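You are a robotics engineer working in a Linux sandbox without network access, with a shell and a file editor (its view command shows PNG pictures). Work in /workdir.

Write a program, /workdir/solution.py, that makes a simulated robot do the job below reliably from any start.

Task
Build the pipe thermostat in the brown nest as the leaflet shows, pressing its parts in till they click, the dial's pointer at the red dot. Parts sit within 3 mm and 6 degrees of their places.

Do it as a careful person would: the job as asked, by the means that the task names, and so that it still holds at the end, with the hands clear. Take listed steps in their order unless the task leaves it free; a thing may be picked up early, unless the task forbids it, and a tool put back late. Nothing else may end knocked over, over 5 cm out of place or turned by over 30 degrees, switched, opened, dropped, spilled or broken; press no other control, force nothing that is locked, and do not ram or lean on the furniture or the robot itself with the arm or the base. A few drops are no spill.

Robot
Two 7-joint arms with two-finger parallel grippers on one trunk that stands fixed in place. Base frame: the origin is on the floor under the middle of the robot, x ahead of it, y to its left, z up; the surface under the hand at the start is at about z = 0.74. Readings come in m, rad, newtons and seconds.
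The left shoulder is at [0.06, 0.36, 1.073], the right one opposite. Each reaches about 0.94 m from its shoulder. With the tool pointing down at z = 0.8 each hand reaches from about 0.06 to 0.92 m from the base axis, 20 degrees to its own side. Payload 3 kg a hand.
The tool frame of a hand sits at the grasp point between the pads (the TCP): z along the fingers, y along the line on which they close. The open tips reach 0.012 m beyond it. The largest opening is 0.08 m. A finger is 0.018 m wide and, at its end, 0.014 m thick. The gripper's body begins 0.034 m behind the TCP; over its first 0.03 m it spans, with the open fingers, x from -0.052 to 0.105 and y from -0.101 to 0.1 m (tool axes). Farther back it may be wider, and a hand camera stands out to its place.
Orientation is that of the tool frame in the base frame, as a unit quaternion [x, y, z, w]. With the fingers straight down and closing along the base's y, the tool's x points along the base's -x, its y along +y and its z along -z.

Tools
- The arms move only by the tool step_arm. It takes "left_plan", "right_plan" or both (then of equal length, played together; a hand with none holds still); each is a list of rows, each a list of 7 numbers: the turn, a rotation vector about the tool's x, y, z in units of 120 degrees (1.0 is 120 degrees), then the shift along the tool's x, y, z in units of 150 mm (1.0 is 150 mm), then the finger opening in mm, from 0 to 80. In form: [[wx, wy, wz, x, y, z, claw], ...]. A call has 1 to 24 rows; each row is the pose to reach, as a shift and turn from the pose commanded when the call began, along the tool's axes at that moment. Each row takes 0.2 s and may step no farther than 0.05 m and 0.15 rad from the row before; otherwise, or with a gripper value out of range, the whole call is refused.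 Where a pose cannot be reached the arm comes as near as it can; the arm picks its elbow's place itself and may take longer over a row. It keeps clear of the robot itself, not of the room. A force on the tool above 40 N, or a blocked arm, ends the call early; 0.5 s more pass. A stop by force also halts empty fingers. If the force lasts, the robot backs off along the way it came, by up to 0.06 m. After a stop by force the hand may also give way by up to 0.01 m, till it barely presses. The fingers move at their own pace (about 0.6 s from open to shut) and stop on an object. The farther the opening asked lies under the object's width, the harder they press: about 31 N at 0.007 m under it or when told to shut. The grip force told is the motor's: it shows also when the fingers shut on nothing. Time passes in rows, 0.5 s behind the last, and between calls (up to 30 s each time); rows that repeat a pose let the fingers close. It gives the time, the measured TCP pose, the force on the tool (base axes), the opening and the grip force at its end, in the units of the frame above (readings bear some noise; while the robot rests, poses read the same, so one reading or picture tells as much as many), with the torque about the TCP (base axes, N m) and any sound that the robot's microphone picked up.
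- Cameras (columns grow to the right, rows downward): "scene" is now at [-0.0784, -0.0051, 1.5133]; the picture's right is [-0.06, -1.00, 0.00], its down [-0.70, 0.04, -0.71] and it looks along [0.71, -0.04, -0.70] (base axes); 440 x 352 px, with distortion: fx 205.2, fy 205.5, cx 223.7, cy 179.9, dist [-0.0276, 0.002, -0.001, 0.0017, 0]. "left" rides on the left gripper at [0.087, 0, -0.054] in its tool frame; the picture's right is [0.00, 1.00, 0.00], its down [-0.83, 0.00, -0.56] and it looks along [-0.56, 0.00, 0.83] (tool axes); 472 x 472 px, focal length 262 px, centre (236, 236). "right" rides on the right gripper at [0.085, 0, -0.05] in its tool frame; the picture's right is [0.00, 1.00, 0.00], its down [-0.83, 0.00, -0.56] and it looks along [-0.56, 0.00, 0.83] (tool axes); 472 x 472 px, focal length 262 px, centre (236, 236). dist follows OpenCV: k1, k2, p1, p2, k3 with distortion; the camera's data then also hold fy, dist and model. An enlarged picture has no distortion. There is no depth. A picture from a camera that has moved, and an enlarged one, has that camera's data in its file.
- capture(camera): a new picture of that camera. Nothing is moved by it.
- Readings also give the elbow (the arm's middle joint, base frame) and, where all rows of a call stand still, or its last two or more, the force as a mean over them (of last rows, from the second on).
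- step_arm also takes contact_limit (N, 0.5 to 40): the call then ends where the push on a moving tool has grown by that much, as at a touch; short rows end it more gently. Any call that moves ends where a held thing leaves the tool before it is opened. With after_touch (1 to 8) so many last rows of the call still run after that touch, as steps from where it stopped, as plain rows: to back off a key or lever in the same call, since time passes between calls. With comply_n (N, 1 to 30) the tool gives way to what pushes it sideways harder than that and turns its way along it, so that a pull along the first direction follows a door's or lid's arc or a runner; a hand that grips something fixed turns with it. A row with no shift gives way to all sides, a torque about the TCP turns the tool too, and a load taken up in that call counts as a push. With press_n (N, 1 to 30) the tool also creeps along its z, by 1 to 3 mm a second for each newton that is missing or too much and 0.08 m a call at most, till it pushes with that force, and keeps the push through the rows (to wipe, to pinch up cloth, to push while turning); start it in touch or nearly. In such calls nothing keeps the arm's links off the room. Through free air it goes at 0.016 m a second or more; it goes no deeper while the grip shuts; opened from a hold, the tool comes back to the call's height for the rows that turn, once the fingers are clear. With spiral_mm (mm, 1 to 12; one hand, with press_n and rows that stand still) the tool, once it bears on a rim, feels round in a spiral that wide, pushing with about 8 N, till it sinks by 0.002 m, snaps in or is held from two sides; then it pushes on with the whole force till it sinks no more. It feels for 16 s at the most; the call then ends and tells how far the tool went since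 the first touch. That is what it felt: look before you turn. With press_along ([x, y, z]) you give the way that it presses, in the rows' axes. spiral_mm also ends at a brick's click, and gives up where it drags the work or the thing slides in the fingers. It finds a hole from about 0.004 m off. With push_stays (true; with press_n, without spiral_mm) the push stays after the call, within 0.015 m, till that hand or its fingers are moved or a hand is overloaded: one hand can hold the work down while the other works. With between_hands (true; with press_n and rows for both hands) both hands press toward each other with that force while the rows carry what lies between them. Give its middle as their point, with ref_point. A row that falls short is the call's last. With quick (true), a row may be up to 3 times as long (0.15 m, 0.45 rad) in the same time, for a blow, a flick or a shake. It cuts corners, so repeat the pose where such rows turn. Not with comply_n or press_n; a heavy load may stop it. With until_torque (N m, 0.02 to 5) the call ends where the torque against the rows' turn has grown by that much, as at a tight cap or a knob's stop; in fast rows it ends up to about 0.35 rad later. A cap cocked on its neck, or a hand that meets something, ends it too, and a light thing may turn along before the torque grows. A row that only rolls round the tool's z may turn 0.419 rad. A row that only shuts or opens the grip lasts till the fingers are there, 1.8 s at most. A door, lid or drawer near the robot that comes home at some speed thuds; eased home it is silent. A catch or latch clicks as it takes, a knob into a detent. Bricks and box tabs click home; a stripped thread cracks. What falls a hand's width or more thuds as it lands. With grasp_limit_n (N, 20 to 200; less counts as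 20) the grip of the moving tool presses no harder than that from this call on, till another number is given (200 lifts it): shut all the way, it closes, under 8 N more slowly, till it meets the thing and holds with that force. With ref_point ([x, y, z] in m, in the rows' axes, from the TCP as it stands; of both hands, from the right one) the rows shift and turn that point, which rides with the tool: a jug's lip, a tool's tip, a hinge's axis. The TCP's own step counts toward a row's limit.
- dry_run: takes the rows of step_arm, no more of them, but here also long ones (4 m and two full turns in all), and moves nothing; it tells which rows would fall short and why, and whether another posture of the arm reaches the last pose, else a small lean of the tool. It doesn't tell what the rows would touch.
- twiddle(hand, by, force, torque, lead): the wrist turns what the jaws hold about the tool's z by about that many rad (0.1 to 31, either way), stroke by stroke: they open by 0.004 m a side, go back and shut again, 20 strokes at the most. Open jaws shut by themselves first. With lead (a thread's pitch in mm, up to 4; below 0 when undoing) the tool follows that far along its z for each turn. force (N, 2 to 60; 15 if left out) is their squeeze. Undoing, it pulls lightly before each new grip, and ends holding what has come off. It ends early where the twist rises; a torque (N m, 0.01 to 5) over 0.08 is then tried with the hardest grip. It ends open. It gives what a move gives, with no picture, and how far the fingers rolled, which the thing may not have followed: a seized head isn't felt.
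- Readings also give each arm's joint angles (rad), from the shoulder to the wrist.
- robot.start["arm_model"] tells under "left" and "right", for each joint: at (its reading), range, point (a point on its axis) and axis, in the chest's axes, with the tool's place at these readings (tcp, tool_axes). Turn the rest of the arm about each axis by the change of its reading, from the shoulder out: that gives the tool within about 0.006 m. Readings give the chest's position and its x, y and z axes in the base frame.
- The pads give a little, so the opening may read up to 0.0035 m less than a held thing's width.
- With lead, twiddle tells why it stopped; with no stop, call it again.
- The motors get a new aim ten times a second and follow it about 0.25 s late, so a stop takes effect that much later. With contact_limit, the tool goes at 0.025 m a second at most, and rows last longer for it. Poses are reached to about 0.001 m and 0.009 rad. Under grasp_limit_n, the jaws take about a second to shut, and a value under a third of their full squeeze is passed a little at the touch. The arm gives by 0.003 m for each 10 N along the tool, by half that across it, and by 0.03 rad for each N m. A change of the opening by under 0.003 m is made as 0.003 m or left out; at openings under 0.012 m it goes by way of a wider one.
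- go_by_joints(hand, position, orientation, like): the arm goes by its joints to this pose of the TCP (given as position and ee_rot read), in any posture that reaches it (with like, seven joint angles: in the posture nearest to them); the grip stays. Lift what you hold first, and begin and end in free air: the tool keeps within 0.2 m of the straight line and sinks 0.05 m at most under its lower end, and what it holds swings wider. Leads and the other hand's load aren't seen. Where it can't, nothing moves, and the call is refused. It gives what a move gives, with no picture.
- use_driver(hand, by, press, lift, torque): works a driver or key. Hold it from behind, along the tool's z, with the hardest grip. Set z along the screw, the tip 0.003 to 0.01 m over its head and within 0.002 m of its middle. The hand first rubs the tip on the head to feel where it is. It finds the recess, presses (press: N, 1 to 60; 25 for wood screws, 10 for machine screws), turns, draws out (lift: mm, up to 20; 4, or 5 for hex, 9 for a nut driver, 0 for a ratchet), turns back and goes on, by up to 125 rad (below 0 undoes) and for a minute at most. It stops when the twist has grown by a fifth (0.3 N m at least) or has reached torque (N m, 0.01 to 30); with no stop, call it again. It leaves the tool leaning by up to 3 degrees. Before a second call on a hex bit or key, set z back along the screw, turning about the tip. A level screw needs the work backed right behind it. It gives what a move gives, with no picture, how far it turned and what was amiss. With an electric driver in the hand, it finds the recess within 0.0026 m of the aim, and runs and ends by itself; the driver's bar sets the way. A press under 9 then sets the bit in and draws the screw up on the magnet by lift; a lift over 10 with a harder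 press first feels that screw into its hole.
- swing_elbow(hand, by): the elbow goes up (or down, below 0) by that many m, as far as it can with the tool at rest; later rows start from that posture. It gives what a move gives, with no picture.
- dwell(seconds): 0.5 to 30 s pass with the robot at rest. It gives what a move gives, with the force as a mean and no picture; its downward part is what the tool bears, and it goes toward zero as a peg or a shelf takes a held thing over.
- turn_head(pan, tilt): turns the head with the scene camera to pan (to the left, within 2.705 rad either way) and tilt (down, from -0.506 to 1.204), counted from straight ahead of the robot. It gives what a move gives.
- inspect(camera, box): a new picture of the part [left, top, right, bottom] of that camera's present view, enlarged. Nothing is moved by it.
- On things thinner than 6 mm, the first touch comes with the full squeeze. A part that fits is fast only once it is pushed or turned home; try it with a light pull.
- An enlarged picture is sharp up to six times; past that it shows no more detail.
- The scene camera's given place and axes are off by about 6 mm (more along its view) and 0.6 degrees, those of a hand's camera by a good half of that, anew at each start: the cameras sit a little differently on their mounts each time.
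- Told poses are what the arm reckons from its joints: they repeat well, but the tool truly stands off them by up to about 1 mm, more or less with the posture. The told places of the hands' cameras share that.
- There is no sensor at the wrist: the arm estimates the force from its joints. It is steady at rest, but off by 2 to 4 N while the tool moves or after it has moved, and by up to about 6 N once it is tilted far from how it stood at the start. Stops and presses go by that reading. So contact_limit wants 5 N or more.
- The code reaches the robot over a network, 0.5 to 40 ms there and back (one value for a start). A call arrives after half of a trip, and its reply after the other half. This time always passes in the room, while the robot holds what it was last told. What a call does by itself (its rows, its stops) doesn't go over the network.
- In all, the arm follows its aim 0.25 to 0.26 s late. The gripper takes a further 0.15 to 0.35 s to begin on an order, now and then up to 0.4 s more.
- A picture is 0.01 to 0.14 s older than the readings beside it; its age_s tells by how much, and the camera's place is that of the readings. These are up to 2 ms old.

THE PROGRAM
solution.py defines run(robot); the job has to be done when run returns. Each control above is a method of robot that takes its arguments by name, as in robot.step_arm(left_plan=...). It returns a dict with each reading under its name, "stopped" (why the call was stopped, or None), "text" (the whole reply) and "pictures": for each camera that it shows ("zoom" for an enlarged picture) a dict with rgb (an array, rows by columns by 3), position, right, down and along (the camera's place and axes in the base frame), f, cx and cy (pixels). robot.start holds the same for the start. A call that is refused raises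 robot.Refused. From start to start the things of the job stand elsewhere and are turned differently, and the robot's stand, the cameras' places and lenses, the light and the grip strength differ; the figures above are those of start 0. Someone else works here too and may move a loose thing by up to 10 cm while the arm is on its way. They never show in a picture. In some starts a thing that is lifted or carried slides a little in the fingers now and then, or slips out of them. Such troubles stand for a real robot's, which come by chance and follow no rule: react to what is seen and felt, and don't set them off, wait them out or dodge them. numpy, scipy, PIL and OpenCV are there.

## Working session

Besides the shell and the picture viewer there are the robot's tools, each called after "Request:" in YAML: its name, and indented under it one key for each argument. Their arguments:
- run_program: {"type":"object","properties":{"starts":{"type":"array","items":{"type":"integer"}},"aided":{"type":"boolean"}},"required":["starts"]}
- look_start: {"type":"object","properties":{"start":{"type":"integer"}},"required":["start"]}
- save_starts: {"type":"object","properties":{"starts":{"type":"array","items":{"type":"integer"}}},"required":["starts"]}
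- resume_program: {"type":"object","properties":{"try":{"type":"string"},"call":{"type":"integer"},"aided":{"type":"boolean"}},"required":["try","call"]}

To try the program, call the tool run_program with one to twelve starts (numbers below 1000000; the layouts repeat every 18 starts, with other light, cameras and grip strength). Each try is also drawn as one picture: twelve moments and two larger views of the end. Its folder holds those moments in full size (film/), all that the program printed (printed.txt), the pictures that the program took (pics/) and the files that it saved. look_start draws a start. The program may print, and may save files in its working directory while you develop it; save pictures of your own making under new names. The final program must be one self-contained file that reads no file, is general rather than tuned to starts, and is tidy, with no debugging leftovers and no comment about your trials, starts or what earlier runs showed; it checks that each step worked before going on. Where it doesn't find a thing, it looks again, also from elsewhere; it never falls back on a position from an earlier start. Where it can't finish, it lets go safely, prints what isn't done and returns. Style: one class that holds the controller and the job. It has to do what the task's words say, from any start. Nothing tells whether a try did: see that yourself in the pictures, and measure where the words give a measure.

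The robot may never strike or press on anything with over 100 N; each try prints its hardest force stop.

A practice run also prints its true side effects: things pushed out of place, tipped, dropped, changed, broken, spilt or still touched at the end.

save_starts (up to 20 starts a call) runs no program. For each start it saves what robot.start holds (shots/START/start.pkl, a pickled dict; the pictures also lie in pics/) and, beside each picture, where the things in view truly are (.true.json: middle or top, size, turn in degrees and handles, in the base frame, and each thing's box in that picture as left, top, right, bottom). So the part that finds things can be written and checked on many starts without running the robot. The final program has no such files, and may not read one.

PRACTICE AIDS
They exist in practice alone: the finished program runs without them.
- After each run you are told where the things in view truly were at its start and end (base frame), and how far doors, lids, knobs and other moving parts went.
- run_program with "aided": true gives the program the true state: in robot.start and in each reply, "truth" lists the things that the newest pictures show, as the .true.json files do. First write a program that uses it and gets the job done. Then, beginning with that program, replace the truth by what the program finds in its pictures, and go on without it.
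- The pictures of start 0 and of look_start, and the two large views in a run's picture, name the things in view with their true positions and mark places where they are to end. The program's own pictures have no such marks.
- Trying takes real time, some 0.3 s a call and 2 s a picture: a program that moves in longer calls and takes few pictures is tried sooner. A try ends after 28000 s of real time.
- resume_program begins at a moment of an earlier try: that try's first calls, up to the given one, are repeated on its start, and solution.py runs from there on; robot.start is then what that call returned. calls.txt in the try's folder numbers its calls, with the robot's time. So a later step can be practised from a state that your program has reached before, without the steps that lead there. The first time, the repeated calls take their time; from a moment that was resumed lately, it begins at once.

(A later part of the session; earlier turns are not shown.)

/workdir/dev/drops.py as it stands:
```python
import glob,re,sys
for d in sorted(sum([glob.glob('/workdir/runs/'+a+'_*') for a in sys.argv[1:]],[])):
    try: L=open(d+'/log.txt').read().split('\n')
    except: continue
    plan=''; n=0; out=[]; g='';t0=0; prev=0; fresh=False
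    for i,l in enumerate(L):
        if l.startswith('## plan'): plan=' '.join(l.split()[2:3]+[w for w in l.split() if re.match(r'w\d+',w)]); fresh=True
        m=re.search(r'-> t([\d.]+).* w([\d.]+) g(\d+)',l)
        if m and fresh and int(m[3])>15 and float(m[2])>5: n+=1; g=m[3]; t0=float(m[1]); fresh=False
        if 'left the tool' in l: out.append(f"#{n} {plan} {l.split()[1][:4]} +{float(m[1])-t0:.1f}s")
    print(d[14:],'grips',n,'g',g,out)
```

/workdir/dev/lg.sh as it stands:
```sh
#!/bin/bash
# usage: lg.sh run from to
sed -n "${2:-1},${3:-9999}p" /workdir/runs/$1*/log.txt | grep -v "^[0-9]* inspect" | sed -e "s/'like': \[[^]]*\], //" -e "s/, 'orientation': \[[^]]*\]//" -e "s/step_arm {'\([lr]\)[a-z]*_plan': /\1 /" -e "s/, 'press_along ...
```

Request:
run_program:
  starts: [63,64,65,66,67,68,69,71,72,73,74,88]
  aided: false

```text
start 63: the program ran to its end; ended at 564 s after 345 calls; force stops 0; side effects: none; picture: runs/029_start63/film.png
truly, at the start (base frame, m): black base shell middle [0.648, 0.289, 0.748], turned 157.0 degrees; brown bimetal switch middle [0.868, 0.253, 0.754], turned -71.0 degrees; white terminal block middle [0.879, 0.127, 0.749], turned -21.0 degrees; orange pilot light middle [0.626, 0.178, 0.746], turned -111.0 degrees; black cable grommet middle [0.733, 0.012, 0.749], turned 145.0 degrees; cream cover middle [0.76, -0.053, 0.754], turned -169.0 degrees; black dial middle [0.658, -0.179, 0.747], turned 96.0 degrees; yellow test lead middle [0.669, -0.37, 0.742]; yellow sample thermostat middle [0.782, -0.348, 0.745], turned -90.0 degrees; red test lead middle [0.673, -0.46, 0.742]; yellow test plug middle [0.78, -0.392, 0.745], turned -90.0 degrees
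truly, at the end (base frame, m): black base shell middle [0.771, 0.179, 0.758], turned -90.0 degrees; brown bimetal switch middle [0.771, 0.208, 0.775], turned -90.0 degrees; white terminal block middle [0.771, 0.152, 0.765], turned 90.0 degrees; orange pilot light middle [0.771, 0.174, 0.773], turned -89.0 degrees; black cable grommet middle [0.771, 0.129, 0.769], turned -90.0 degrees; cream cover middle [0.771, 0.184, 0.773], turned -90.0 degrees; black dial middle [0.771, 0.21, 0.795], turned -89.0 degrees; yellow test lead middle [0.669, -0.37, 0.742]; red test lead middle [0.673, -0.46, 0.742]
The thermostat is built.
home 1111111 649s

start 64: the program ran to its end; ended at 502 s after 303 calls; force stops 0; side effects: none; picture: runs/029_start64/film.png
truly, at the start (base frame, m): black base shell middle [0.674, 0.237, 0.748], turned 97.0 degrees; brown bimetal switch middle [0.804, 0.223, 0.754], turned 44.0 degrees; white terminal block middle [0.704, 0.394, 0.749], turned 152.0 degrees; orange pilot light middle [0.72, -0.128, 0.746], turned -100.0 degrees; black cable grommet middle [0.624, -0.161, 0.749], turned 104.0 degrees; cream cover middle [0.622, 0.067, 0.754], turned 158.0 degrees; black dial middle [0.68, -0.209, 0.747], turned -133.0 degrees
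truly, at the end (base frame, m): black base shell middle [0.771, 0.03, 0.758], turned -90.0 degrees; brown bimetal switch middle [0.771, 0.059, 0.775], turned -90.0 degrees; white terminal block middle [0.77, 0.003, 0.765], turned 90.0 degrees; orange pilot light middle [0.77, 0.025, 0.773], turned 108.0 degrees; black cable grommet middle [0.77, -0.021, 0.769], turned -90.0 degrees; cream cover middle [0.771, 0.035, 0.773], turned -90.0 degrees; black dial middle [0.771, 0.061, 0.795], turned -92.0 degrees; yellow test lead middle [0.669, -0.52, 0.742]
The thermostat is built.
home 1111111 578s

start 65: the program ran to its end; ended at 446 s after 278 calls; force stops 0; side effects: none; picture: runs/029_start65/film.png
truly, at the start (base frame, m): black base shell middle [0.766, 0.183, 0.748], turned 37.0 degrees; brown bimetal switch middle [0.676, -0.141, 0.754], turned 175.0 degrees; white terminal block middle [0.662, 0.066, 0.749], turned -107.0 degrees; orange pilot light middle [0.776, -0.277, 0.746], turned 147.0 degrees; black cable grommet middle [0.829, -0.175, 0.749], turned -145.0 degrees; cream cover middle [0.782, -0.372, 0.754], turned -96.0 degrees; black dial middle [0.669, -0.216, 0.747], turned 140.0 degrees; yellow test lead middle [0.669, -0.57, 0.742]; yellow sample thermostat middle [0.782, -0.548, 0.745], turned -90.0 degrees; yellow test plug middle [0.779, -0.592, 0.745], turned -90.0 degrees
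truly, at the end (base frame, m): black base shell middle [0.77, -0.02, 0.758], turned -90.0 degrees; white terminal block middle [0.77, -0.047, 0.765], turned 90.0 degrees; orange pilot light middle [0.77, -0.025, 0.773], turned -109.0 degrees; black cable grommet middle [0.77, -0.071, 0.769], turned -90.0 degrees; cream cover middle [0.77, -0.015, 0.773], turned -90.0 degrees; black dial middle [0.771, 0.011, 0.795], turned -89.0 degrees; yellow test lead middle [0.669, -0.57, 0.742]
The thermostat is built.
home 1111111 559s

start 66: the program ran to its end; ended at 633 s after 404 calls; force stops 0; side effects: none; picture: runs/029_start66/film.png
truly, at the start (base frame, m): black base shell middle [0.703, 0.175, 0.748], turned 85.0 degrees; brown bimetal switch middle [0.819, 0.123, 0.754], turned 150.0 degrees; white terminal block middle [0.823, 0.204, 0.749], turned 9.0 degrees; orange pilot light middle [0.859, -0.213, 0.746], turned 157.0 degrees; black cable grommet middle [0.785, -0.282, 0.749], turned 122.0 degrees; cream cover middle [0.673, -0.338, 0.754], turned 169.0 degrees; black dial middle [0.841, -0.344, 0.747], turned 125.0 degrees; yellow test lead middle [0.669, -0.57, 0.742]; yellow sample thermostat middle [0.782, -0.548, 0.745], turned -90.0 degrees; yellow test plug middle [0.779, -0.592, 0.745], turned -90.0 degrees
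truly, at the end (base frame, m): black base shell middle [0.77, -0.02, 0.758], turned -90.0 degrees; brown bimetal switch middle [0.771, 0.009, 0.775], turned -90.0 degrees; white terminal block middle [0.77, -0.047, 0.765], turned 90.0 degrees; orange pilot light middle [0.77, -0.025, 0.773], turned -74.0 degrees; black cable grommet middle [0.77, -0.071, 0.769], turned -90.0 degrees; cream cover middle [0.77, -0.015, 0.773], turned -90.0 degrees; black dial middle [0.771, 0.011, 0.795], turned -91.0 degrees; yellow test lead middle [0.669, -0.57, 0.742]
The thermostat is built.
home 1111111 739s

start 67: the program ran to its end; ended at 518 s after 318 calls; force stops 0; side effects: none; picture: runs/029_start67/film.png
truly, at the start (base frame, m): black base shell middle [0.76, 0.213, 0.748], turned 139.0 degrees; brown bimetal switch middle [0.83, -0.148, 0.754], turned 172.0 degrees; white terminal block middle [0.786, 0.356, 0.749], turned 157.0 degrees; orange pilot light middle [0.889, -0.265, 0.746], turned 15.0 degrees; black cable grommet middle [0.668, -0.013, 0.749], turned -85.0 degrees; cream cover middle [0.753, -0.256, 0.754], turned 76.0 degrees; black dial middle [0.604, -0.234, 0.747], turned 95.0 degrees
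truly, at the end (base frame, m): black base shell middle [0.77, -0.02, 0.758], turned -90.0 degrees; white terminal block middle [0.77, -0.047, 0.765], turned -90.0 degrees; orange pilot light middle [0.77, -0.025, 0.773], turned -106.0 degrees; black cable grommet middle [0.77, -0.07, 0.769], turned -90.0 degrees; cream cover middle [0.77, -0.015, 0.773], turned -90.0 degrees; black dial middle [0.77, 0.011, 0.795], turned -90.0 degrees; yellow test lead middle [0.669, -0.57, 0.742]
The thermostat is built.
home 1111111 600s

start 68: the program ran to its end; ended at 570 s after 343 calls; force stops 0; side effects: none; picture: runs/029_start68/film.png
truly, at the start (base frame, m): black base shell middle [0.615, 0.048, 0.748], turned 84.0 degrees; brown bimetal switch middle [0.748, 0.369, 0.754], turned -90.0 degrees; white terminal block middle [0.625, 0.162, 0.749], turned -12.0 degrees; orange pilot light middle [0.729, 0.182, 0.746], turned 112.0 degrees; black cable grommet middle [0.769, -0.127, 0.749], turned 5.0 degrees; cream cover middle [0.681, -0.146, 0.754], turned 24.0 degrees; black dial middle [0.711, -0.307, 0.747], turned -112.0 degrees; yellow test lead middle [0.669, -0.52, 0.742]; yellow sample thermostat middle [0.782, -0.498, 0.745], turned -90.0 degrees; red test lead middle [0.673, -0.61, 0.742]; yellow test plug middle [0.78, -0.542, 0.745], turned -90.0 degrees
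truly, at the end (base frame, m): black base shell middle [0.77, 0.03, 0.758], turned -90.0 degrees; brown bimetal switch middle [0.77, 0.059, 0.775], turned -90.0 degrees; white terminal block middle [0.77, 0.003, 0.765], turned -90.0 degrees; orange pilot light middle [0.77, 0.025, 0.773], turned 107.0 degrees; black cable grommet middle [0.77, -0.021, 0.769], turned -90.0 degrees; cream cover middle [0.77, 0.035, 0.773], turned -90.0 degrees; black dial middle [0.77, 0.061, 0.795], turned -88.0 degrees; yellow test lead middle [0.669, -0.52, 0.742]
The thermostat is built.
home 1111111 674s

start 69: the program ran to its end; ended at 598 s after 358 calls; force stops 0; side effects: none; picture: runs/029_start69/film.png
truly, at the start (base frame, m): black base shell middle [0.793, 0.368, 0.748], turned -164.0 degrees; brown bimetal switch middle [0.799, 0.239, 0.754], turned 83.0 degrees; white terminal block middle [0.709, 0.26, 0.749], turned 33.0 degrees; orange pilot light middle [0.864, -0.18, 0.746], turned -84.0 degrees; black cable grommet middle [0.761, -0.21, 0.749], turned -37.0 degrees; cream cover middle [0.663, -0.103, 0.754], turned 125.0 degrees; black dial middle [0.822, -0.122, 0.747], turned 45.0 degrees; red test lead middle [0.673, -0.56, 0.742]; yellow test lead middle [0.669, -0.47, 0.742]
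truly, at the end (base frame, m): black base shell middle [0.77, 0.08, 0.758], turned -90.0 degrees; brown bimetal switch middle [0.77, 0.109, 0.775], turned -90.0 degrees; white terminal block middle [0.77, 0.053, 0.765], turned 90.0 degrees; orange pilot light middle [0.77, 0.075, 0.773], turned 93.0 degrees; black cable grommet middle [0.77, 0.03, 0.769], turned -90.0 degrees; cream cover middle [0.77, 0.085, 0.773], turned -90.0 degrees; black dial middle [0.77, 0.111, 0.795], turned -90.0 degrees; yellow test lead middle [0.669, -0.47, 0.742]; red test lead middle [0.673, -0.56, 0.742]
The thermostat is built.
home 1111111 682s

start 71: the program ran to its end; ended at 594 s after 361 calls; force stops 0; side effects: none; picture: runs/029_start71/film.png
truly, at the start (base frame, m): black base shell middle [0.805, 0.206, 0.748], turned -163.0 degrees; brown bimetal switch middle [0.616, 0.162, 0.754], turned -98.0 degrees; white terminal block middle [0.77, 0.339, 0.749], turned -35.0 degrees; orange pilot light middle [0.845, -0.095, 0.746], turned 11.0 degrees; black cable grommet middle [0.835, -0.14, 0.749], turned 175.0 degrees; cream cover middle [0.654, -0.212, 0.754], turned 163.0 degrees; black dial middle [0.82, -0.391, 0.747], turned -117.0 degrees
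truly, at the end (base frame, m): black base shell middle [0.77, -0.02, 0.758], turned -90.0 degrees; brown bimetal switch middle [0.77, 0.009, 0.775], turned -90.0 degrees; white terminal block middle [0.77, -0.047, 0.765], turned 90.0 degrees; orange pilot light middle [0.77, -0.025, 0.773], turned -44.0 degrees; black cable grommet middle [0.77, -0.07, 0.769], turned -90.0 degrees; cream cover middle [0.77, -0.015, 0.773], turned -90.0 degrees; black dial middle [0.77, 0.011, 0.795], turned -89.0 degrees; yellow test lead middle [0.669, -0.57, 0.742]
The thermostat is built.
home 1111111 675s

start 72: the program ran to its end; ended at 420 s after 276 calls; force stops 0; side effects: none; picture: runs/029_start72/film.png
truly, at the start (base frame, m): black base shell middle [0.733, 0.208, 0.748], turned -167.0 degrees; brown bimetal switch middle [0.844, 0.358, 0.754], turned -146.0 degrees; white terminal block middle [0.64, -0.034, 0.749], turned -127.0 degrees; orange pilot light middle [0.58, -0.018, 0.746], turned -158.0 degrees; black cable grommet middle [0.663, -0.148, 0.749], turned 65.0 degrees; cream cover middle [0.8, -0.394, 0.754], turned -23.0 degrees; black dial middle [0.737, -0.225, 0.747], turned 12.0 degrees
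truly, at the end (base frame, m): black base shell middle [0.77, -0.021, 0.758], turned -90.0 degrees; brown bimetal switch middle [0.77, 0.008, 0.775], turned -90.0 degrees; orange pilot light middle [0.77, -0.026, 0.773], turned -89.0 degrees; black cable grommet middle [0.77, -0.071, 0.769], turned -90.0 degrees; cream cover middle [0.77, -0.016, 0.773], turned -90.0 degrees; black dial middle [0.77, 0.01, 0.795], turned -92.0 degrees; yellow test lead middle [0.669, -0.57, 0.742]
The thermostat is built.
home 1111111 513s

start 73: the program ran to its end; ended at 646 s after 381 calls; force stops 0; side effects: none; picture: runs/029_start73/film.png
truly, at the start (base frame, m): black base shell middle [0.667, 0.371, 0.748], turned 100.0 degrees; brown bimetal switch middle [0.81, 0.266, 0.754], turned -72.0 degrees; white terminal block middle [0.787, 0.338, 0.749], turned 10.0 degrees; orange pilot light middle [0.867, 0.048, 0.746], turned -70.0 degrees; black cable grommet middle [0.677, -0.32, 0.749], turned -80.0 degrees; cream cover middle [0.674, -0.07, 0.754], turned -179.0 degrees; black dial middle [0.76, -0.174, 0.747], turned 57.0 degrees
truly, at the end (base frame, m): black base shell middle [0.77, 0.08, 0.758], turned -90.0 degrees; brown bimetal switch middle [0.77, 0.109, 0.775], turned -90.0 degrees; white terminal block middle [0.77, 0.053, 0.765], turned -90.0 degrees; orange pilot light middle [0.77, 0.075, 0.773], turned -116.0 degrees; black cable grommet middle [0.771, 0.03, 0.768], turned -90.0 degrees; cream cover middle [0.77, 0.085, 0.773], turned -90.0 degrees; black dial middle [0.77, 0.112, 0.795], turned -90.0 degrees; yellow test lead middle [0.669, -0.47, 0.742]; red test lead middle [0.673, -0.56, 0.742]
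The thermostat is built.
home 1111111 781s

start 74: the program ran to its end; ended at 629 s after 347 calls; force stops 0; side effects: none; picture: runs/029_start74/film.png
truly, at the start (base frame, m): black base shell middle [0.777, 0.259, 0.748], turned -163.0 degrees; brown bimetal switch middle [0.879, 0.352, 0.754], turned 118.0 degrees; white terminal block middle [0.632, 0.16, 0.749], turned -31.0 degrees; orange pilot light middle [0.605, 0.068, 0.746], turned -95.0 degrees; black cable grommet middle [0.756, -0.064, 0.749], turned -82.0 degrees; cream cover middle [0.724, -0.167, 0.754], turned 143.0 degrees; black dial middle [0.862, -0.291, 0.747], turned -26.0 degrees; yellow test lead middle [0.669, -0.47, 0.742]; yellow sample thermostat middle [0.782, -0.448, 0.745], turned -90.0 degrees; yellow test plug middle [0.78, -0.492, 0.745], turned -90.0 degrees; red test lead middle [0.673, -0.56, 0.742]; red sample thermostat middle [0.79, -0.538, 0.745], turned -90.0 degrees; red test plug middle [0.787, -0.582, 0.745], turned -90.0 degrees
truly, at the end (base frame, m): black base shell middle [0.771, 0.08, 0.758], turned -90.0 degrees; brown bimetal switch middle [0.771, 0.109, 0.775], turned -90.0 degrees; white terminal block middle [0.771, 0.053, 0.765], turned 90.0 degrees; orange pilot light middle [0.771, 0.075, 0.773], turned -64.0 degrees; black cable grommet middle [0.77, 0.029, 0.769], turned -90.0 degrees; cream cover middle [0.771, 0.085, 0.773], turned -90.0 degrees; black dial middle [0.771, 0.111, 0.795], turned -89.0 degrees; yellow test lead middle [0.669, -0.47, 0.742]; red test lead middle [0.673, -0.56, 0.742]
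The thermostat is built.
home 1111111 817s

start 88: the program ran to its end; ended at 623 s after 381 calls; force stops 0; side effects: none; picture: runs/029_start88/film.png
truly, at the start (base frame, m): black base shell middle [0.848, 0.357, 0.748], turned -113.0 degrees; brown bimetal switch middle [0.67, 0.159, 0.754], turned 52.0 degrees; white terminal block middle [0.722, 0.34, 0.749], turned -99.0 degrees; orange pilot light middle [0.842, 0.241, 0.746], turned 58.0 degrees; black cable grommet middle [0.71, -0.02, 0.749], turned 40.0 degrees; cream cover middle [0.795, -0.177, 0.754], turned 7.0 degrees; black dial middle [0.838, -0.314, 0.747], turned -106.0 degrees; yellow test lead middle [0.719, -0.52, 0.742]; yellow sample thermostat middle [0.832, -0.498, 0.745], turned -90.0 degrees
truly, at the end (base frame, m): black base shell middle [0.82, 0.03, 0.758], turned -90.0 degrees; brown bimetal switch middle [0.82, 0.059, 0.775], turned -90.0 degrees; white terminal block middle [0.82, 0.003, 0.765], turned 90.0 degrees; orange pilot light middle [0.82, 0.025, 0.773], turned 180.0 degrees; black cable grommet middle [0.821, -0.021, 0.769], turned -89.0 degrees; cream cover middle [0.82, 0.035, 0.773], turned -90.0 degrees; black dial middle [0.82, 0.061, 0.795], turned -90.0 degrees; yellow test lead middle [0.719, -0.52, 0.742]
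The thermostat is built.
home 1111111 724s
```

```bash
cd /workdir; python dev/sumr.py 029 | cut -c1-1500; python dev/drops.py 029
```

```text
9_start63 survey |ter l30/-25 SLID[-1, 0, 4, 0, 25, 1]@59 LOAD0.93[-4, 0, 0, 0, -1, -1]@63 |bas l45/0S ok(0.4 0.3 -0.5 -0.1°) s0.76 |swi l44/20 |swi r40/-35 LOAD0.98[-1, 0, 1, 0, -5, 0]@142 |swi l40/0S LOAD0.87[0, 0, 2, 0, -1, 0]@165 ok(0.1 1.2 -1.2 0.1°) s0.87 |ter l18/-35 LOOK0.16@192 |ter l18/-35 SLID[0, 0, -2, -1, -5, 1]@204 |ter l18/55 |ter l18/-0S ok(-0.0 1.6 -0.7 179.9°) s0.98 |pil l12/-30 |pil l12/0S ok(0.4 0.4 0.6 -0.4°) s0.99 |gro l20/10S ok(0.2 0.2 -0.3 -0.1°) s0.94 |cov l52/10S DROP@393 TRAVEL@394 HUNT<283 cover [0.785 0.066 0.75 ] 0.034 3 e323 s0.75 n838 [0.775 0.062 0.76 ] up [-0.05 -0.11  0.99] 14s> survey |cov l52/3S DROP@430 survey |cov l52/0S ok(0.2 0.1 -0.2 0.1°) s0.99 |dia l31/10S ok(0.6 1.0 -2.9 -1.1°) s0.92/1.2° s0.92/0.1° 

9_start64 survey |bas l45/-0S ok(0.5 0.4 -0.7 0.2°) s0.73 |swi l44/0 |swi r40/-35 LOOK0.03@101 survey |swi r40/55 |swi l40/0S ok(0.2 1.2 -0.4 -0.4°) s0.87 |ter l30/0 |ter l30/-35 |ter l18/0S ok(0.3 -0.1 -0.3 180.0°) s0.98 |pil r37/-5 |pil l12/-30 LOAD0.82[2, 0, -1, 0, 2, 0]@286 |pil l12/0S ok(0.4 0.8 -0.1 180.0°) s0.98 |gro r20/10S ok(-0.1 0.2 -0.2 0.0°) s0.94 |cov l52/-0S ok(0.2 0.1 -0.0 0.1°) s0.99 |dia r31/10S ok(-0.6 0.3 -2.1 0.1°) s0.94/-1.7° s0.94/-0.2° 

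9_start65 survey |bas l45/10S ok(0.1 0.2 -1.0 0.1°) s0.89 |swi l40/-35 |swi l40/0S ok(0.3 1.5 -0.9 -0.1°) s0.87 |ter l22/-0 |ter r30/-35 |ter r18/0S ok(-0.3 0.0 -0.6 179.9°) s0.98 |pil r37/-0 |pil l12/-30 |pil r12/0S ok(0.3 0.2 0.6 -0.0°) s0.99 |gro r20/-10S ok(-0.0 0.3 0.2 -0.1°) s0.71 |cov r52/0S ok(-0.8 0.4 -0.3 -0.1°) s0.98 |dia r31/-10S ok(-0.3 0.8 -2.2 0.3°) s0.91/0.6° s0.91/-0.0° 

9_start66 survey |bas l45/10S ok(-0.0 0.6 -0.5 -0.1°) s0.90 |swi l44/10 |swi r40/-35 |swi l40/0S ok(0.4 0.6 -0.2 -0.0°) s0.89 |ter l30/-35 |ter r18/0S ok(-0.3 -0.3 0.1 -179.9°) s0.97 |pil r12/-20 LOAD0.24[-1, 0, -1, 0, -2, 0]@260 SLID[0, 0, 5, 0, 17, 0]@261 LOAD0.39[0, 0, 0, 0, 1, 0]@263 SLID[0, 0, 0, 0, 0, 0]@264 NODEST@265 survey |pil l12/-30 |pil r12/0S ok(-0.0 0.6 0.2 -0.2°) s0.99 |gro r20/0S LOAD0.88[3, 0, -3, 0, 8, 0]@368 LOAD1.0[-2, 0, 2, 0, -6, 0]@374 |gro r20/-0S LOAD0.93[-3, 0, 3, 0, 5, 0]@396 |gro r20/0S LOAD0.99[2, 0, -2, 0, 6, 0]@421 LOAD0.98[-2, 0, 2, 0, -5, 0]@427 LOAD1.0[1, 0, -1, 0, 5, 0]@448 LOAD0.97[-1, 0, 1, 0, -4, 0]@454 |gro r20/-0S SLID[0, 0, 1, 0, -4, 0]@477 LOAD0.92[0, 0, 0, 0, 7, 0]@483 |gro r20/-10S ok(-0.6 0.5 0.2 -0.3°) s0.73 |cov r52/0S ok(-1.1 0.8 0.3 0.2°) s0.97 |dia r31/-10S ok(-1.0 0.8 -2.1 0.3°) s0.95/-1.3° s0.95/0.1° 

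9_start67 survey |bas l45/10S ok(0.2 0.3 -0.5 -0.1°) s0.88 |swi r44/-20 |swi r40/55 |swi l40/0S LOOK0.01@134 survey |swi l40/0S ok(0.4 -0.2 -0.7 0.0°) s0.84 |ter l22/0 LOAD0.89[0, 0, 2, 0, -1, 0]@195 |ter r30/-35 |ter r18/0S ok(-0.3 0.9 -0.6 0.0°) s0.97 |pil r12/20 |pil r12/-30 |pil r12/0S ok(-0.7 0.5 0.3 -0.2°) s0.97 |gro r20/-10S ok(-0.5 0.3 -0.2 0.2°) s0.74 |cov r52/0S ok(0.1 0.0 0.2 -0.0°) s0.98 |dia r31/10S NEST0.55@449 ok(-0.8 0.2 -1.1 -0.1°) s0.93/-5.9° s0.93/-0.1° |dia l31/0S ADJUST s0.89/-0.5° s0.89/0.2° 

9_start68 survey |bas l45/10S ok(0.2 0.6 -0.9 0.0°) s0.87 |swi l44/-0 LOOK0.03@114 survey |swi l44/0 |swi r40/-35 |swi l40/-0S ok(0.2 -0.1 -0.3 0.1°) s0.82 |ter r30/-35 DROP@219 TRAVEL@220 survey |ter l22/0 LOOK0.18@233 |ter l30/-0 |ter r30/-35 |ter l18/-0S ok(0.3 -0.4 -0.2 -0.1°) s0.97 |pil l37/0 |pil r12/-30 |pil l12/0S ok(0.6 0.7 -0.3 -179.8°) s0.95 |gro r20/10S p7 ok(-0.1 0.2 0.1 -0.2°) s0.97 |cov l52/10S ok(0.2 0.1 -0.1 -0.2°) s0.98 |dia r31/-10S ok(-1.0 1.1 -1.8 0.1°) s0.91/1.1° s0.92/-0.1° 

9_start69 survey |bas l45/-0S DROP@80 HUNT<070 base shell [0.794 0.369 0.75 ] 0.022 3 e1409 s0.71 n826 [0.793 0.368 0.749] up [-0.   -0.01  1.  ] 31s> survey |bas l45/0S ok(0.2 -0.1 -0.5 0.2°) s0.76 |swi l44/-0 |swi l40/55 LOAD0.97[2, 0, 0, 0, 0, 0]@167 |swi l40/-0S ok(0.4 0.5 -0.6 0.0°) s0.81 |ter l30/-35 |ter l18/0S ok(0.3 0.0 -0.3 179.9°) s0.98 |pil r37/-15 |pil l12/-30 DROP@312 TRAVEL@313 survey |pil l12/-30 |pil l12/0S ok(0.2 0.5 0.2 -0.0°) s0.99 |gro r20/-10S p7 ok(-0.2 0.2 0.8 0.1°) s0.72 |cov l52/0S ok(-0.2 0.7 0.8 0.2°) s0.97 |dia r31/10 |dia l31/0S ok(-0.3 0.3 -0.7 0.3°) s0.92/-0.5° s0.91/0.1° 

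9_start71 survey |bas l45/10S LOOK0.24@45 LOAD0.92[-1, 0, 4, 0, -3, 0]@56 ok(-0.0 0.6 -1.1 0.0°) s0.87 |swi r40/55 |swi l40/0S DROP@114 TRAVEL@115 survey |swi r40/10S ok(-0.2 0.1 -0.2 -0.2°) s0.93 |ter l30/-0 DROP@175 TRAVEL@176 survey |ter r30/-35 DROP@198 TRAVEL@199 survey |ter l22/0 |ter r30/-35 |ter r18/0S ok(-0.5 0.7 -0.1 0.1°) s0.98 |pil r12/20 |pil l12/-30 |pil r12/0S DROP@352 TRAVEL@353 survey |pil r12/-30 |pil r12/-0S ok(-1.1 0.1 0.2 180.0°) s0.99 |gro r20/10S LOAD0.98[0, 0, 3, 0, 2, 0]@437 ok(-0.1 0.1 -1.6 -0.1°) s0.96 |cov r52/0S LOAD0.88[0, 0, 2, 0, 0, 0]@475 ok(-1.5 0.8 -0.4 0.1°) s0.97 |dia r31/-10S p7 ok(0.3 0.9 -0.3 -0.2°) s0.89/0.5° s0.88/-0.1° 

9_start72 survey |bas l45/10S ok(-0.3 0.3 -0.9 0.0°) s0.86 |swi l40/-35 |swi l40/0S ok(0.5 1.4 -0.3 0.2°) s0.87 |ter r30/-35 |ter r18/0S ok(0.0 0.1 -0.1 -179.8°) s0.97 |pil l12/-30 |pil r12/0S LOAD0.45[1, 0, 0, 0, -1, 0]@243 SLID[0, 0, 0, 0, 0, 0]@244 ok(0.0 0.3 0.3 -0.2°) s0.97 |gro r20/-0S TRAVEL@282 LOAD0.85[-4, 0, 3, 0, 5, 0]@296 |gro r20/0S ok(0.1 0.0 0.1 0.1°) s0.56 |cov r52/-0S ok(-1.3 -0.1 0.2 0.1°) s0.97 |dia r31/-10S ok(-0.8 1.1 -0.7 0.1°) s0.89/-1.6° s0.89/-0.5° 

9_start73 survey |pil l12/-20 |bas l45/-0S LOAD0.95[0, 0, 3, 0, -1, 0]@85 ok(0.1 0.2 -0.8 0.1°) s0.84 |swi l40/-35 |swi l40/-0S ok(0.1 0.0 -0.6 -0.0°) s0.85 |ter l22/-0 |ter l30/-35 |ter l18/-0S ok(0.1 0.3 -0.1 0.1°) s0.98 |pil l12/-30 |pil l12/0S ok(1.1 0.5 -0.4 0.1°) s1.00 |gro r20/10S TRAVEL@331 REFUSED@339 DROP@343 TRAVEL@344 survey |gro l20/-25R survey |gro l20/55 |gro l20/-0S DROP@413 survey |gro r20/-10S LOAD0.99[-1, 0, 0, 0, 8, 0]@431 p7 P30 ok NOCLICK(-1.8 0.9 -0.5 -0.0°) s0.70 |gro r20/19S ADJUST P30 ok NOCLICK(-1.0 1.0 0.5 -0.1°) s0.88 |cov l52/0S LOAD0.85[0, 0, 2, 0, 0, 0]@502 ok(0.1 -0.1 0.1 -0.1°) s0.98 |dia r31/20S p7 ok(-0.3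 1.2 -2.1 -0.2°) s0.86/0.4° s0.86/0.1° 

9_start74 survey |bas l45/-0S ok(0.4 0.2 -0.5 0.2°) s0.87 |swi l44/45 |swi r40/-35 |swi l40/-0S ok(0.2 0.1 -0.2 0.1°) s0.84 |ter r30/-35 |ter l18/0S LOAD0.89[0, 0, 2, 0, 0, 0]@207 p7 ok(0.4 0.1 -0.2 180.0°) s0.97 |pil l12/-30 DROP@244 TRAVEL@245 survey |pil r12/-30 |pil l12/0S ok(0.6 0.5 0.5 -0.1°) s0.99 |gro r20/-10S ok(-0.5 0.2 -0.3 -0.1°) s0.69 |cov l52/20S ok(0.3 0.3 0.3 0.1°) s0.98 |dia r31/-25S NEST0.63@415 DROP@423 TRAVEL@424 HUNT<297 dial [0.644 0.043 0.75 ] 0.014 3 e211 s0.82 n467 [0.644 0.049 0.756] up [0.29 0.96 0.07] 25s> survey |dia l31/-21R LOOK0.41@459 |dia l32/-21R survey |dia l31/10S ok(0.3 0.4 -0.2 0.3°) s0.91/0.4° s0.91/-0.1° 

9_start88 survey |bas l45/10 TRAVEL@61 |bas l45/0 |bas l45/30S NEST0.65@132 ok(-0.3 -0.2 -1.1 0.2°) s0.83 |swi l44/-0 |swi l40/-35 |swi l40/10S ok(0.5 1.5 -0.4 -0.1°) s0.84 |ter l30/-0 |ter r30/-35 |ter l18/20S ok(0.2 0.3 0.1 -180.0°) s1.00 |pil l12/-30 |pil l12/-20S LOAD0.49[1, 0, 0, 0, -1, 0]@347 ok(1.4 0.3 -0.5 -91.9°) s0.88 |gro l20/-0 |gro r20/-35S p7 ok(0.7 0.1 -0.0 0.2°) s0.81 |cov r52/-0 |cov l52/-35S LOAD0.53[0, 0, 0, 0, 0, 0]@464 LOAD0.46[0, 0, 0, 0, 0, 0]@471 LOAD0.54[0, 0, 0, 0, 0, 0]@478 ok(-0.2 -0.1 0.2 -0.5°) s0.95 |dia r31/-25S ok(-1.2 1.8 -2.2 -0.1°) s0.90/-22.9° s0.90/-0.7° |dia l31/-9S ADJUST s0.93/-5.8° s0.93/0.1° |dia l31/9S ADJUST s0.92/-0.5° s0.92/0.0° 

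029_start63 grips 15 g 30 ['#12 cover w52 go_b +4.6s', '#13 cover w52 step +2.0s']
029_start64 grips 13 g 32 []
029_start65 grips 12 g 43 []
029_start66 grips 16 g 28 []
029_start67 grips 14 g 35 []
029_start68 grips 14 g 35 ['#5 terminal w30 go_b +5.9s']
029_start69 grips 15 g 31 ['#1 base w45 step +1.4s', '#9 pilot w12 go_b +4.1s']
029_start71 grips 17 g 35 ['#3 switch w40 go_b +4.7s', '#5 terminal w30 go_b +4.3s', '#6 terminal w30 go_b +7.0s', '#12 pilot w12 go_b +5.0s']
029_start72 grips 11 g 38 []
029_start73 grips 17 g 28 ['#10 grommet w20 go_b +17.1s', '#13 grommet w20 step +2.0s']
029_start74 grips 14 g 39 ['#7 pilot w12 go_b +6.0s', '#12 dial w31 go_b +15.7s']
029_start88 grips 18 g 38 []
```

View /workdir/runs/029_start88/film.png

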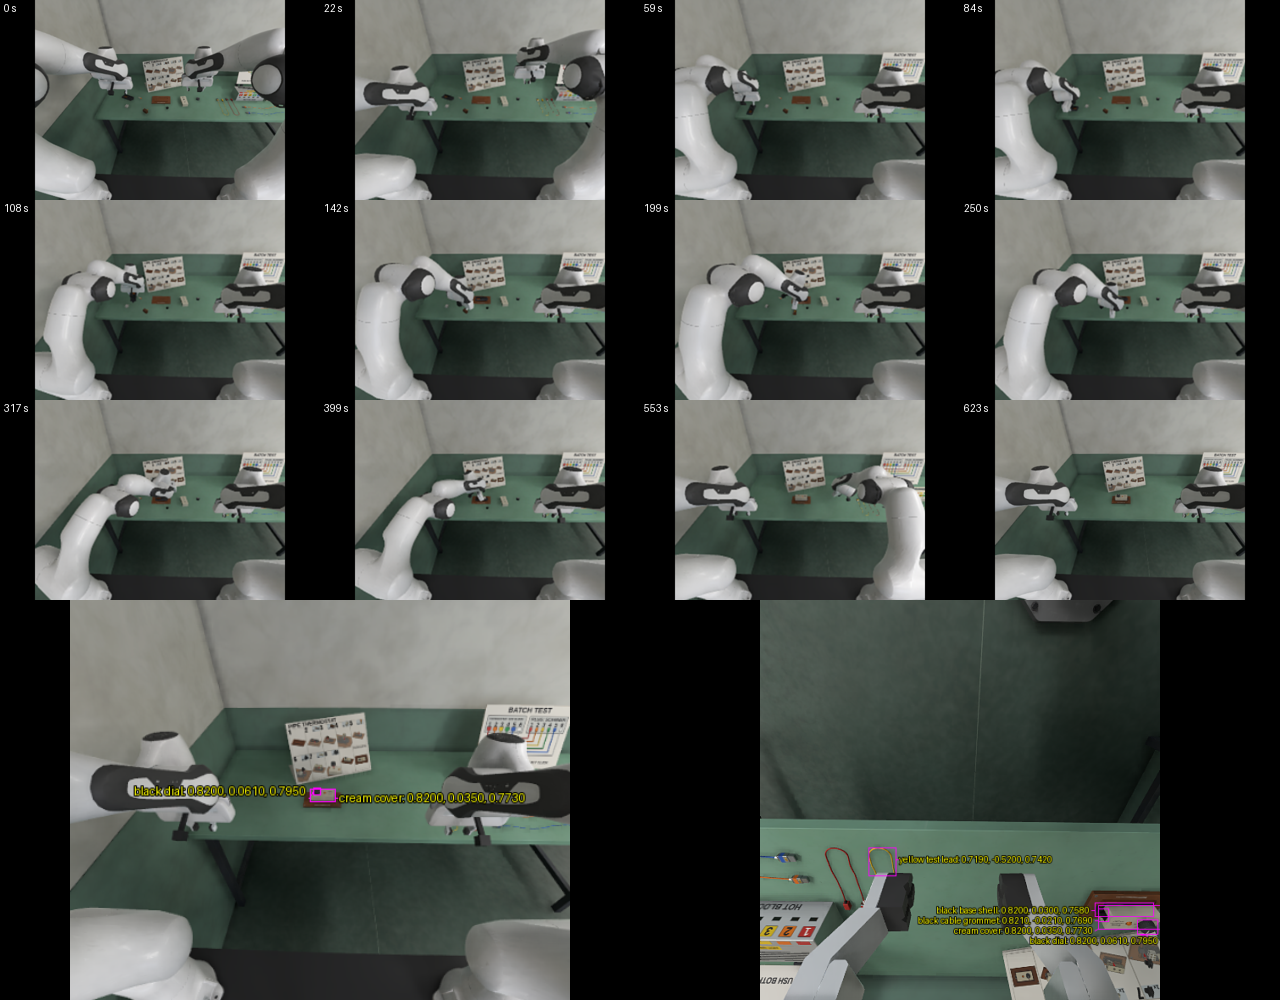

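```bash
cd /workdir; W=200 dev/lg.sh 029_start73 318 350; echo ......; W=200 dev/lg.sh 029_start73 400 490
```

```text
214 r 7 [0, 0, 0, 8.7, 0, -49.2, 0.0]} -> t346.9 [676.7, -318.6, 814.7] F[-0.9, 0.8, -1.4] w19.4 g28 
## fit215_57 refit_load grommet s1.00 n95 [-0.42, 0.02, 0, 0.02, 0.6, -0.12]
## dest seat
216 r go [0.771, 0.031, 0.834]} -> t349.8 [770.4, 31.5, 833.9] F[-0.8, 1.6, -0.7] w19.4 g28 
## fit217_58 refit_load grommet s0.99 n95 [-0.01, -0.01, 0.01, 0.01, -0.03, -0.04]
## fit218_59 refit_work nest s1.00 n226 [-0.17, 1.77, 0.43, 0.3, 0.13, -0.12]
## fit218_60 refit_work base shell s0.67 n235 [0.54, 0.18, -0.01, 0, 0, 0.02]
219 r 7 [0, 0, 0, 8.1, 0, -49.3, 0.0]} -> t352.1 [770.6, 31.2, 883.3] F[1.1, 0.9, 0.9] w19.4 g28 
## fit220_61 refit_load grommet s0.99 n94 [0, 0, 0, 0, 0.01, -0.03]
## dest seat
## TRAVEL FAILED right [770.63, 31.18, 833.82, -122.68, -122.14, -9.99]
## fit221_62 refit_load grommet s0.99 n95 [-0.01, 0, 0.01, -0.01, -0.03, -0.0]
## dest seat
## TRAVEL FAILED right [770.63, 31.18, 833.83, -122.67, -122.12, -10.01]
## fit222_63 refit_load grommet s0.99 n95 [0.01, 0, 0, -0.01, 0.02, 0.0]
## dest [0.608 0.206 0.74 ]
223 r go [0.701, 0.123, 0.847]} REFUSED it found no way there; nothing moved
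223 r go [0.771, 0.031, 0.914]} -> t353.9 [770.4, 31.2, 913.4] F[1.4, 1.8, -2.3] w19.4 g28 
224 r go [0.727, 0.095, 0.889]} -> t356.8 [726.6, 95.0, 889.2] F[-0.6, 2.4, -0.8] w19.4 g28 
225 r go [0.671, 0.153, 0.866]} -> t359.7 [671.4, 153.3, 866.2] F[1.7, 1.2, -1.0] w19.4 g28 
226 r go [0.606, 0.205, 0.844]} -> t362.1 [621.2, 194.4, 849.9] F[-0.3, 2.0, -0.4] w0.0 g22 stopped (right hand): the held thing left the tool; the commanded pose is now the measured one
## TRAVEL FAILED right [605.55, 204.9, 814.28, -170.77, -45.76, -14.94]
227 r 7 [0, 0, 0, 6.0, 0, -49.6, 0.0]} -> t364.1 [621.8, 192.6, 899.3] F[1.2, 2.2, 0.1] w0.0 g21 
228 r go [0.616, -0.135, 1.025]} -> t366.5 [616.3, -134.8, 1025.5] F[0, -0.8, -2.2] w0.0 g22 
229 r go [0.4, -0.36, 1.0]} -> t368.9 [400, -360.2, 999.6] F[-0.5, 0.9, -3.8] w0.0 g22 
230 l go [0.69, 0.3, 1.03]} -> t371.4 [690.4, 299.7, 1029.5] F[-0.3, 3.1, -2.4] w19.2 g0 
231 l 5 [0, 0, 0, 0, 0, 0, 14.0]} -> t373.1 [690.3, 299.8, 1029.9] F[-0.3, 3.3, -2.2] w14.3 g0 
......
## fit269_67 refit_load grommet s0.95 n78 [-0.29, 0.04, 0.14, 0.02, -0.32, -0.01]
270 l 11 [0, 0, 0, 24.1, 0, 34.4, 0.0], contact_limit: 8} -> t473.2 [604.8, 82.7, 770.1] F[0.3, 2.4, -0.4] w19.4 g27 
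271 l 5 [0, 0, 0, 5.2, 0, 7.4, 0.0], contact_limit: 6} -> t474.7 [604.7, 82.2, 762.2] F[-0.2, 2.3, 1.8] w19.4 g28 
272 l go [0.605, 0.082, 0.762]} -> t475.5 [604.6, 82.2, 762.2] F[-0.7, 2.5, 0.4] w19.4 g28 
273 l 5 [0, 0, 0, 0, 0, 0, 27.4]} -> t477.4 [604.6, 82.2, 762.3] F[-0.7, 2.6, -0.3] w27.3 g0 
274 l 7 [0, 0, 0, -28.7, 0, -40.9, 27.4]} -> t479.4 [604.8, 82.0, 812.1] F[-0.1, 1.0, -4.5] w27.3 g0 
## plan grommet left w20 tilt -0 yaw -120 seat {}
275 l 5 [0, 0, 0, 0, 0, 0, 26.0]} -> t481.1 [604.8, 82.0, 812.0] F[-0.2, 1.1, -4.5] w27.3 g0 
276 l go [0.6, 0.075, 0.814]} -> t482.9 [600.2, 74.7, 814.2] F[-0.2, 2.7, -2.0] w27.3 g0 
## fit277_68 look_again grommet s0.85 n152 [-0.01, -0.98, -0.1, 0.03, -0.04, -0.34]
278 l 4 [0, 0, 0.3, -0.9, 0.5, 15.1, 26.0]} -> t484.4 [600.2, 73.8, 799.4] F[-0.8, 2.8, -1.6] w27.3 g0 
279 l 9 [0, 0, 0, 0, 0, 35.0, 26.0], contact_limit: 8} -> t486.7 [600.6, 73.7, 763.8] F[0.6, 1.8, -1.1] w27.3 g0 
280 l 5 [0, 0, 0, 0, 0, 0, 0.0]} -> t488.4 [600.7, 73.6, 763.9] F[0.7, 1.6, -1.0] w19.4 g28 
281 l 7 [0, 0, 0, 0, 0, -50, 0.0]} -> t490.4 [600.2, 74.1, 814.6] F[-0.3, 0.7, -1.1] w0.0 g20 stopped in row 7 (left hand): the held thing left the tool; the commanded pose is now the measured one
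282 l 7 [0, 0, 0, 0, 0, -50, 0.0]} -> t492.3 [600, 73.9, 864.5] F[-0.5, 2.1, -0.9] w0.0 g20 
283 l go [0.4, 0.36, 1.0]} -> t495.2 [399.3, 359.7, 999.2] F[1.4, 0.9, -1.9] w0.0 g20 
284 r go [0.69, 0, 1.03]} -> t498.6 [689.8, 0.8, 1029.4] F[-1.7, 0.8, -2.1] w14.0 g0 
285 capture {camera: right}  taken
## rec grommet [0.599 0.074 0.75 ] 0.008 0.94
## survey True []
## plan grommet right w20 tilt -10 yaw 59 seat {}
287 r 5 [0, 0, 0, 0, 0, 0, 26.0]} -> t501.3 [689.9, 0.3, 1029.7] F[-1.7, 0.6, -1.9] w25.9 g0 
288 r go [0.599, 0.074, 0.813]} -> t503.4 [598.9, 74.6, 813.6] F[-0.8, 3.1, -1.3] w25.9 g0 
## fit289_69 look_again grommet s0.84 n148 [0.79, -0.78, 0.91, 0, 0.01, -0.06]
290 r 3 [0, 0, 0.1, 2.7, -1.1, 13.8, 26.0]} -> t504.6 [599.9, 73.4, 799.5] F[-1.0, 2.5, -0.9] w25.9 g0 
291 r 9 [0, 0, 0, 6.1, 0, 34.5, 26.0], contact_limit: 8} -> t506.9 [600, 73.8, 764.8] F[0.1, 3.6, -0.7] w25.9 g0 
292 r 5 [0, 0, 0, 0, 0, 0, 0.0]} -> t508.9 [600, 73.8, 764.8] F[0.2, 3.5, -0.6] w19.4 g28 
293 r 7 [0, 0, 0, -8.7, 0, -49.2, 0.0]} -> t510.8 [599.3, 73.7, 814.6] F[0, 1.6, -0.3] w19.4 g28 
## fit294_70 refit_load grommet s0.99 n83 [-0.56, 0.03, -0.5, -0.02, 8.0, 0.04]
## dest seat
295 r go [0.77, 0.029, 0.833]} -> t513.2 [770.9, 29.1, 833.0] F[-0.8, 1.0, -2.4] w19.4 g28 
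## fit296_71 refit_load grommet s0.97 n68 [0.3, -0.01, -0.33, -0.01, 0.59, -0.08]
## fit297_72 refit_work nest s0.96 n230 [0.48, -0.6, -0.91, -0.37, -0.15, 0.05]
## fit297_73 refit_work base shell s0.73 n220 [0.35, 0.53, 0.05, -0.01, 0, -0.0]
298 r 10 [0.1, -0.2, 0, 9.1, -0.3, 28.3, 0.0], contact_limit: 8} -> t516.1 [770.8, 29.8, 803.8] F[-0.4, 1.0, 0.0] w19.4 g28 
## fit299_74 refit_load grommet s0.99 n79 [-0.15, 0, 0.13, -0.01, -0.27, -0.05]
## fit300_75 refit_work nest s1.00 n163 [-0.2, 0.3, 0.11, -0.08, 0.01, 0.03]
## fit300_76 refit_work base shell s0.72 n163 [0.34, 0.49, 0.01, -0.01, 0, 0.02]
301 r 4 [0, 0.3, 0, 2.9, 0.1, 9.3, 0.0], contact_limit: 8} -> t517.9 [771.0, 29.9, 794.2] F[0.3, 1.8, -1.4] w19.4 g28 
302 r 9 [0, 0, 0, 4.0, 0, 12.4, 0.0], contact_limit: 6} -> t519.7 [771.1, 29.8, 789.9] F[-0.1, 3.0, -1.0] w19.4 g28 stopped in row 6 (right hand): the force on the tool changed by as much as was asked
303 r 8 [0, 0, 0, 0, 0, 0, 0.0], press_n: 7, comply_n: 2} -> t521.8 [770.7, 29.4, 784.1] F[-1.6, 0.2, 7.3] w19.4 g29 
304 r 12 [0, 0, 0, 0, 0, 0, 0.0], press_n: 28, comply_n: 3} -> t524.8 [771.0, 29.8, 783.7] F[-1.7, 2.9, 27.3] w19.4 g29 
305 r 8 [0, 0, 0, 0, 0, 0, 0.0], press_n: 30, comply_n: 3} -> t526.9 [770.7, 29.8, 783.3] F[-0.1, 3.2, 29.7] w19.4 g28 
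306 r 4 [0, 0, 0, 1.0, 0.1, 2.8, 0.0]} -> t528.2 [771.0, 31.4, 782.3] F[-1.3, 4.2, 33.1] w19.7 g29 
## pressed grommet True NOCLICK part in frame [-1.81, 0.95, -0.49, 1.2, 0.69, -0.03]
307 r go [0.771, 0.031, 0.782]} -> t529.0 [770.9, 31.2, 782.3] F[0.1, 1.8, -1.5] w19.4 g28 
308 r 5 [0, 0, 0, 0, 0, 0, 27.4]} -> t530.8 [770.9, 31.3, 782.3] F[0.1, 2.1, -2.2] w27.5 g0 
309 r 7 [0, 0, 0, -16.1, 0, -47.3, 27.4]} -> t532.7 [770.1, 31.7, 832.3] F[1.5, 1.3, -2.0] w27.5 g0 
## fit310_77 refit_work nest s0.96 n227 [-0.07, -0.18, -0.09, -0.07, -0.06, -0.13]
## fit310_78 refit_work base shell s0.76 n224 [0.44, 0.31, 0.02, -0.01, 0, 0.03]
## fit311_79 check grommet s0.70 n76 [0.46, 0.21, 0.18, -0.3, 0.02, -0.3]
## plan grommet right w20 tilt 19 yaw -90 seat {}
## ADJUST grommet
312 r 5 [0, 0, 0, 0, 0, 0, 26.0]} -> t534.9 [770.1, 31.8, 832.3] F[1.6, 1.3, -1.9] w27.5 g0 
313 r go [0.77, 0.031, 0.832]} -> t537.7 [770.8, 30.7, 832.5] F[0.2, 3.2, -0.3] w27.5 g0 
314 r go [0.771, 0.03, 0.833]} -> t540.5 [770.7, 30.2, 833.1] F[0.4, -0.9, -0.7] w27.5 g0 
## fit315_80 look_again grommet s0.88 n90 [-0.11, -0.41, 0.72, -0.06, -0.02, 0.22]
316 r 3 [0.1, -0.1, -0.2, -5.1, -0.1, 13.3, 26.0]} -> t541.8 [770.8, 29.8, 819.2] F[-0.1, 1.3, -1.4] w27.5 g0 
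317 r 9 [0, 0, 0, -11.6, 0, 33.0, 26.0], contact_limit: 8} -> t544.1 [770.8, 29.8, 783.7] F[-1.7, 0.7, -0.7] w27.5 g0 
318 r 5 [0, 0, 0, 0, 0, 0, 0.0]} -> t546.1 [770.8, 29.8, 783.8] F[-1.7, 0.5, -0.6] w19.4 g28 
319 r 1 [0, 0, -0.1, 0, 0, 0, 0.0]} -> t546.8 [770.8, 29.8, 783.8] F[-1.8, 0.4, -0.5] w19.4 g28 
320 r 2 [0, 0.4, 0, -0.9, -0.4, 2.8, 0.0], contact_limit: 6} -> t547.7 [771.1, 29.8, 783.8] F[-2.3, -0.1, 4.2] w19.4 g28 
321 r 12 [0, 0, 0, 0, 0, 0, 0.0], press_n: 28, comply_n: 3} -> t550.7 [771.0, 30, 783.5] F[-2.4, 1.3, 27.5] w19.4 g28 
322 r 8 [0, 0, 0, 0, 0, 0, 0.0], press_n: 30, comply_n: 3} -> t552.8 [771.0, 29.9, 783.5] F[-0.8, 1.7, 29.8] w19.4 g28 
323 r 4 [0, 0, 0, -1.0, 0, 2.8, 0.0]} -> t554.1 [771.0, 30.1, 783.3] F[-3.8, 0.2, 34.5] w19.4 g28 
## pressed grommet True NOCLICK part in frame [-1.03, 0.99, 0.52, 0.88, 0.67, -0.06]
324 r go [0.771, 0.03, 0.783]} -> t555.0 [770.9, 30, 783.3] F[-1.6, 0.6, 1.2] w19.4 g28 
325 r 5 [0, 0, 0, 0, 0, 0, 27.4]} -> t556.7 [770.9, 30, 783.3] F[-1.3, 0.3, 0.2] w27.3 g0 
326 r 7 [0, 0, 0, 17.4, 0, -46.9, 27.4]} -> t558.6 [769.9, 30.2, 832.9] F[0.8, 1.9, -1.7] w27.3 g0 
## fit327_81 refit_work nest s0.99 n237 [-0.2, 0.26, -0.22, 0.31, 0.09, 0.16]
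## fit327_82 refit_work base shell s0.68 n217 [0.52, 0.2, -0.01, 0, 0, -0.02]
## fit328_83 check grommet s0.88 n76 [0.62, -0.07, 1.01, -1.4, -0.17, 0.45]
## plan cover left w52 tilt 0 yaw 1 seat {}
329 r go [0.4, -0.36, 1.0]} -> t562.9 [399.6, -360.2, 1000.1] F[-1.1, 2.1, -1.3] w27.3 g0 
330 l 5 [0, 0, 0, 0, 0, 0, 58.0]} -> t564.8 [399.7, 359.6, 999.3] F[1.1, 1.9, -0.7] w58.3 g0 
331 l go [0.673, -0.07, 0.814]} -> t568.0 [673.2, -70.6, 813.8] F[0.4, 0.7, -1.5] w58.3 g0 
## fit332_84 look_again cover s0.91 n274 [1.38, 0.19, -1.2, -0.05, -0.04, 0.06]
```

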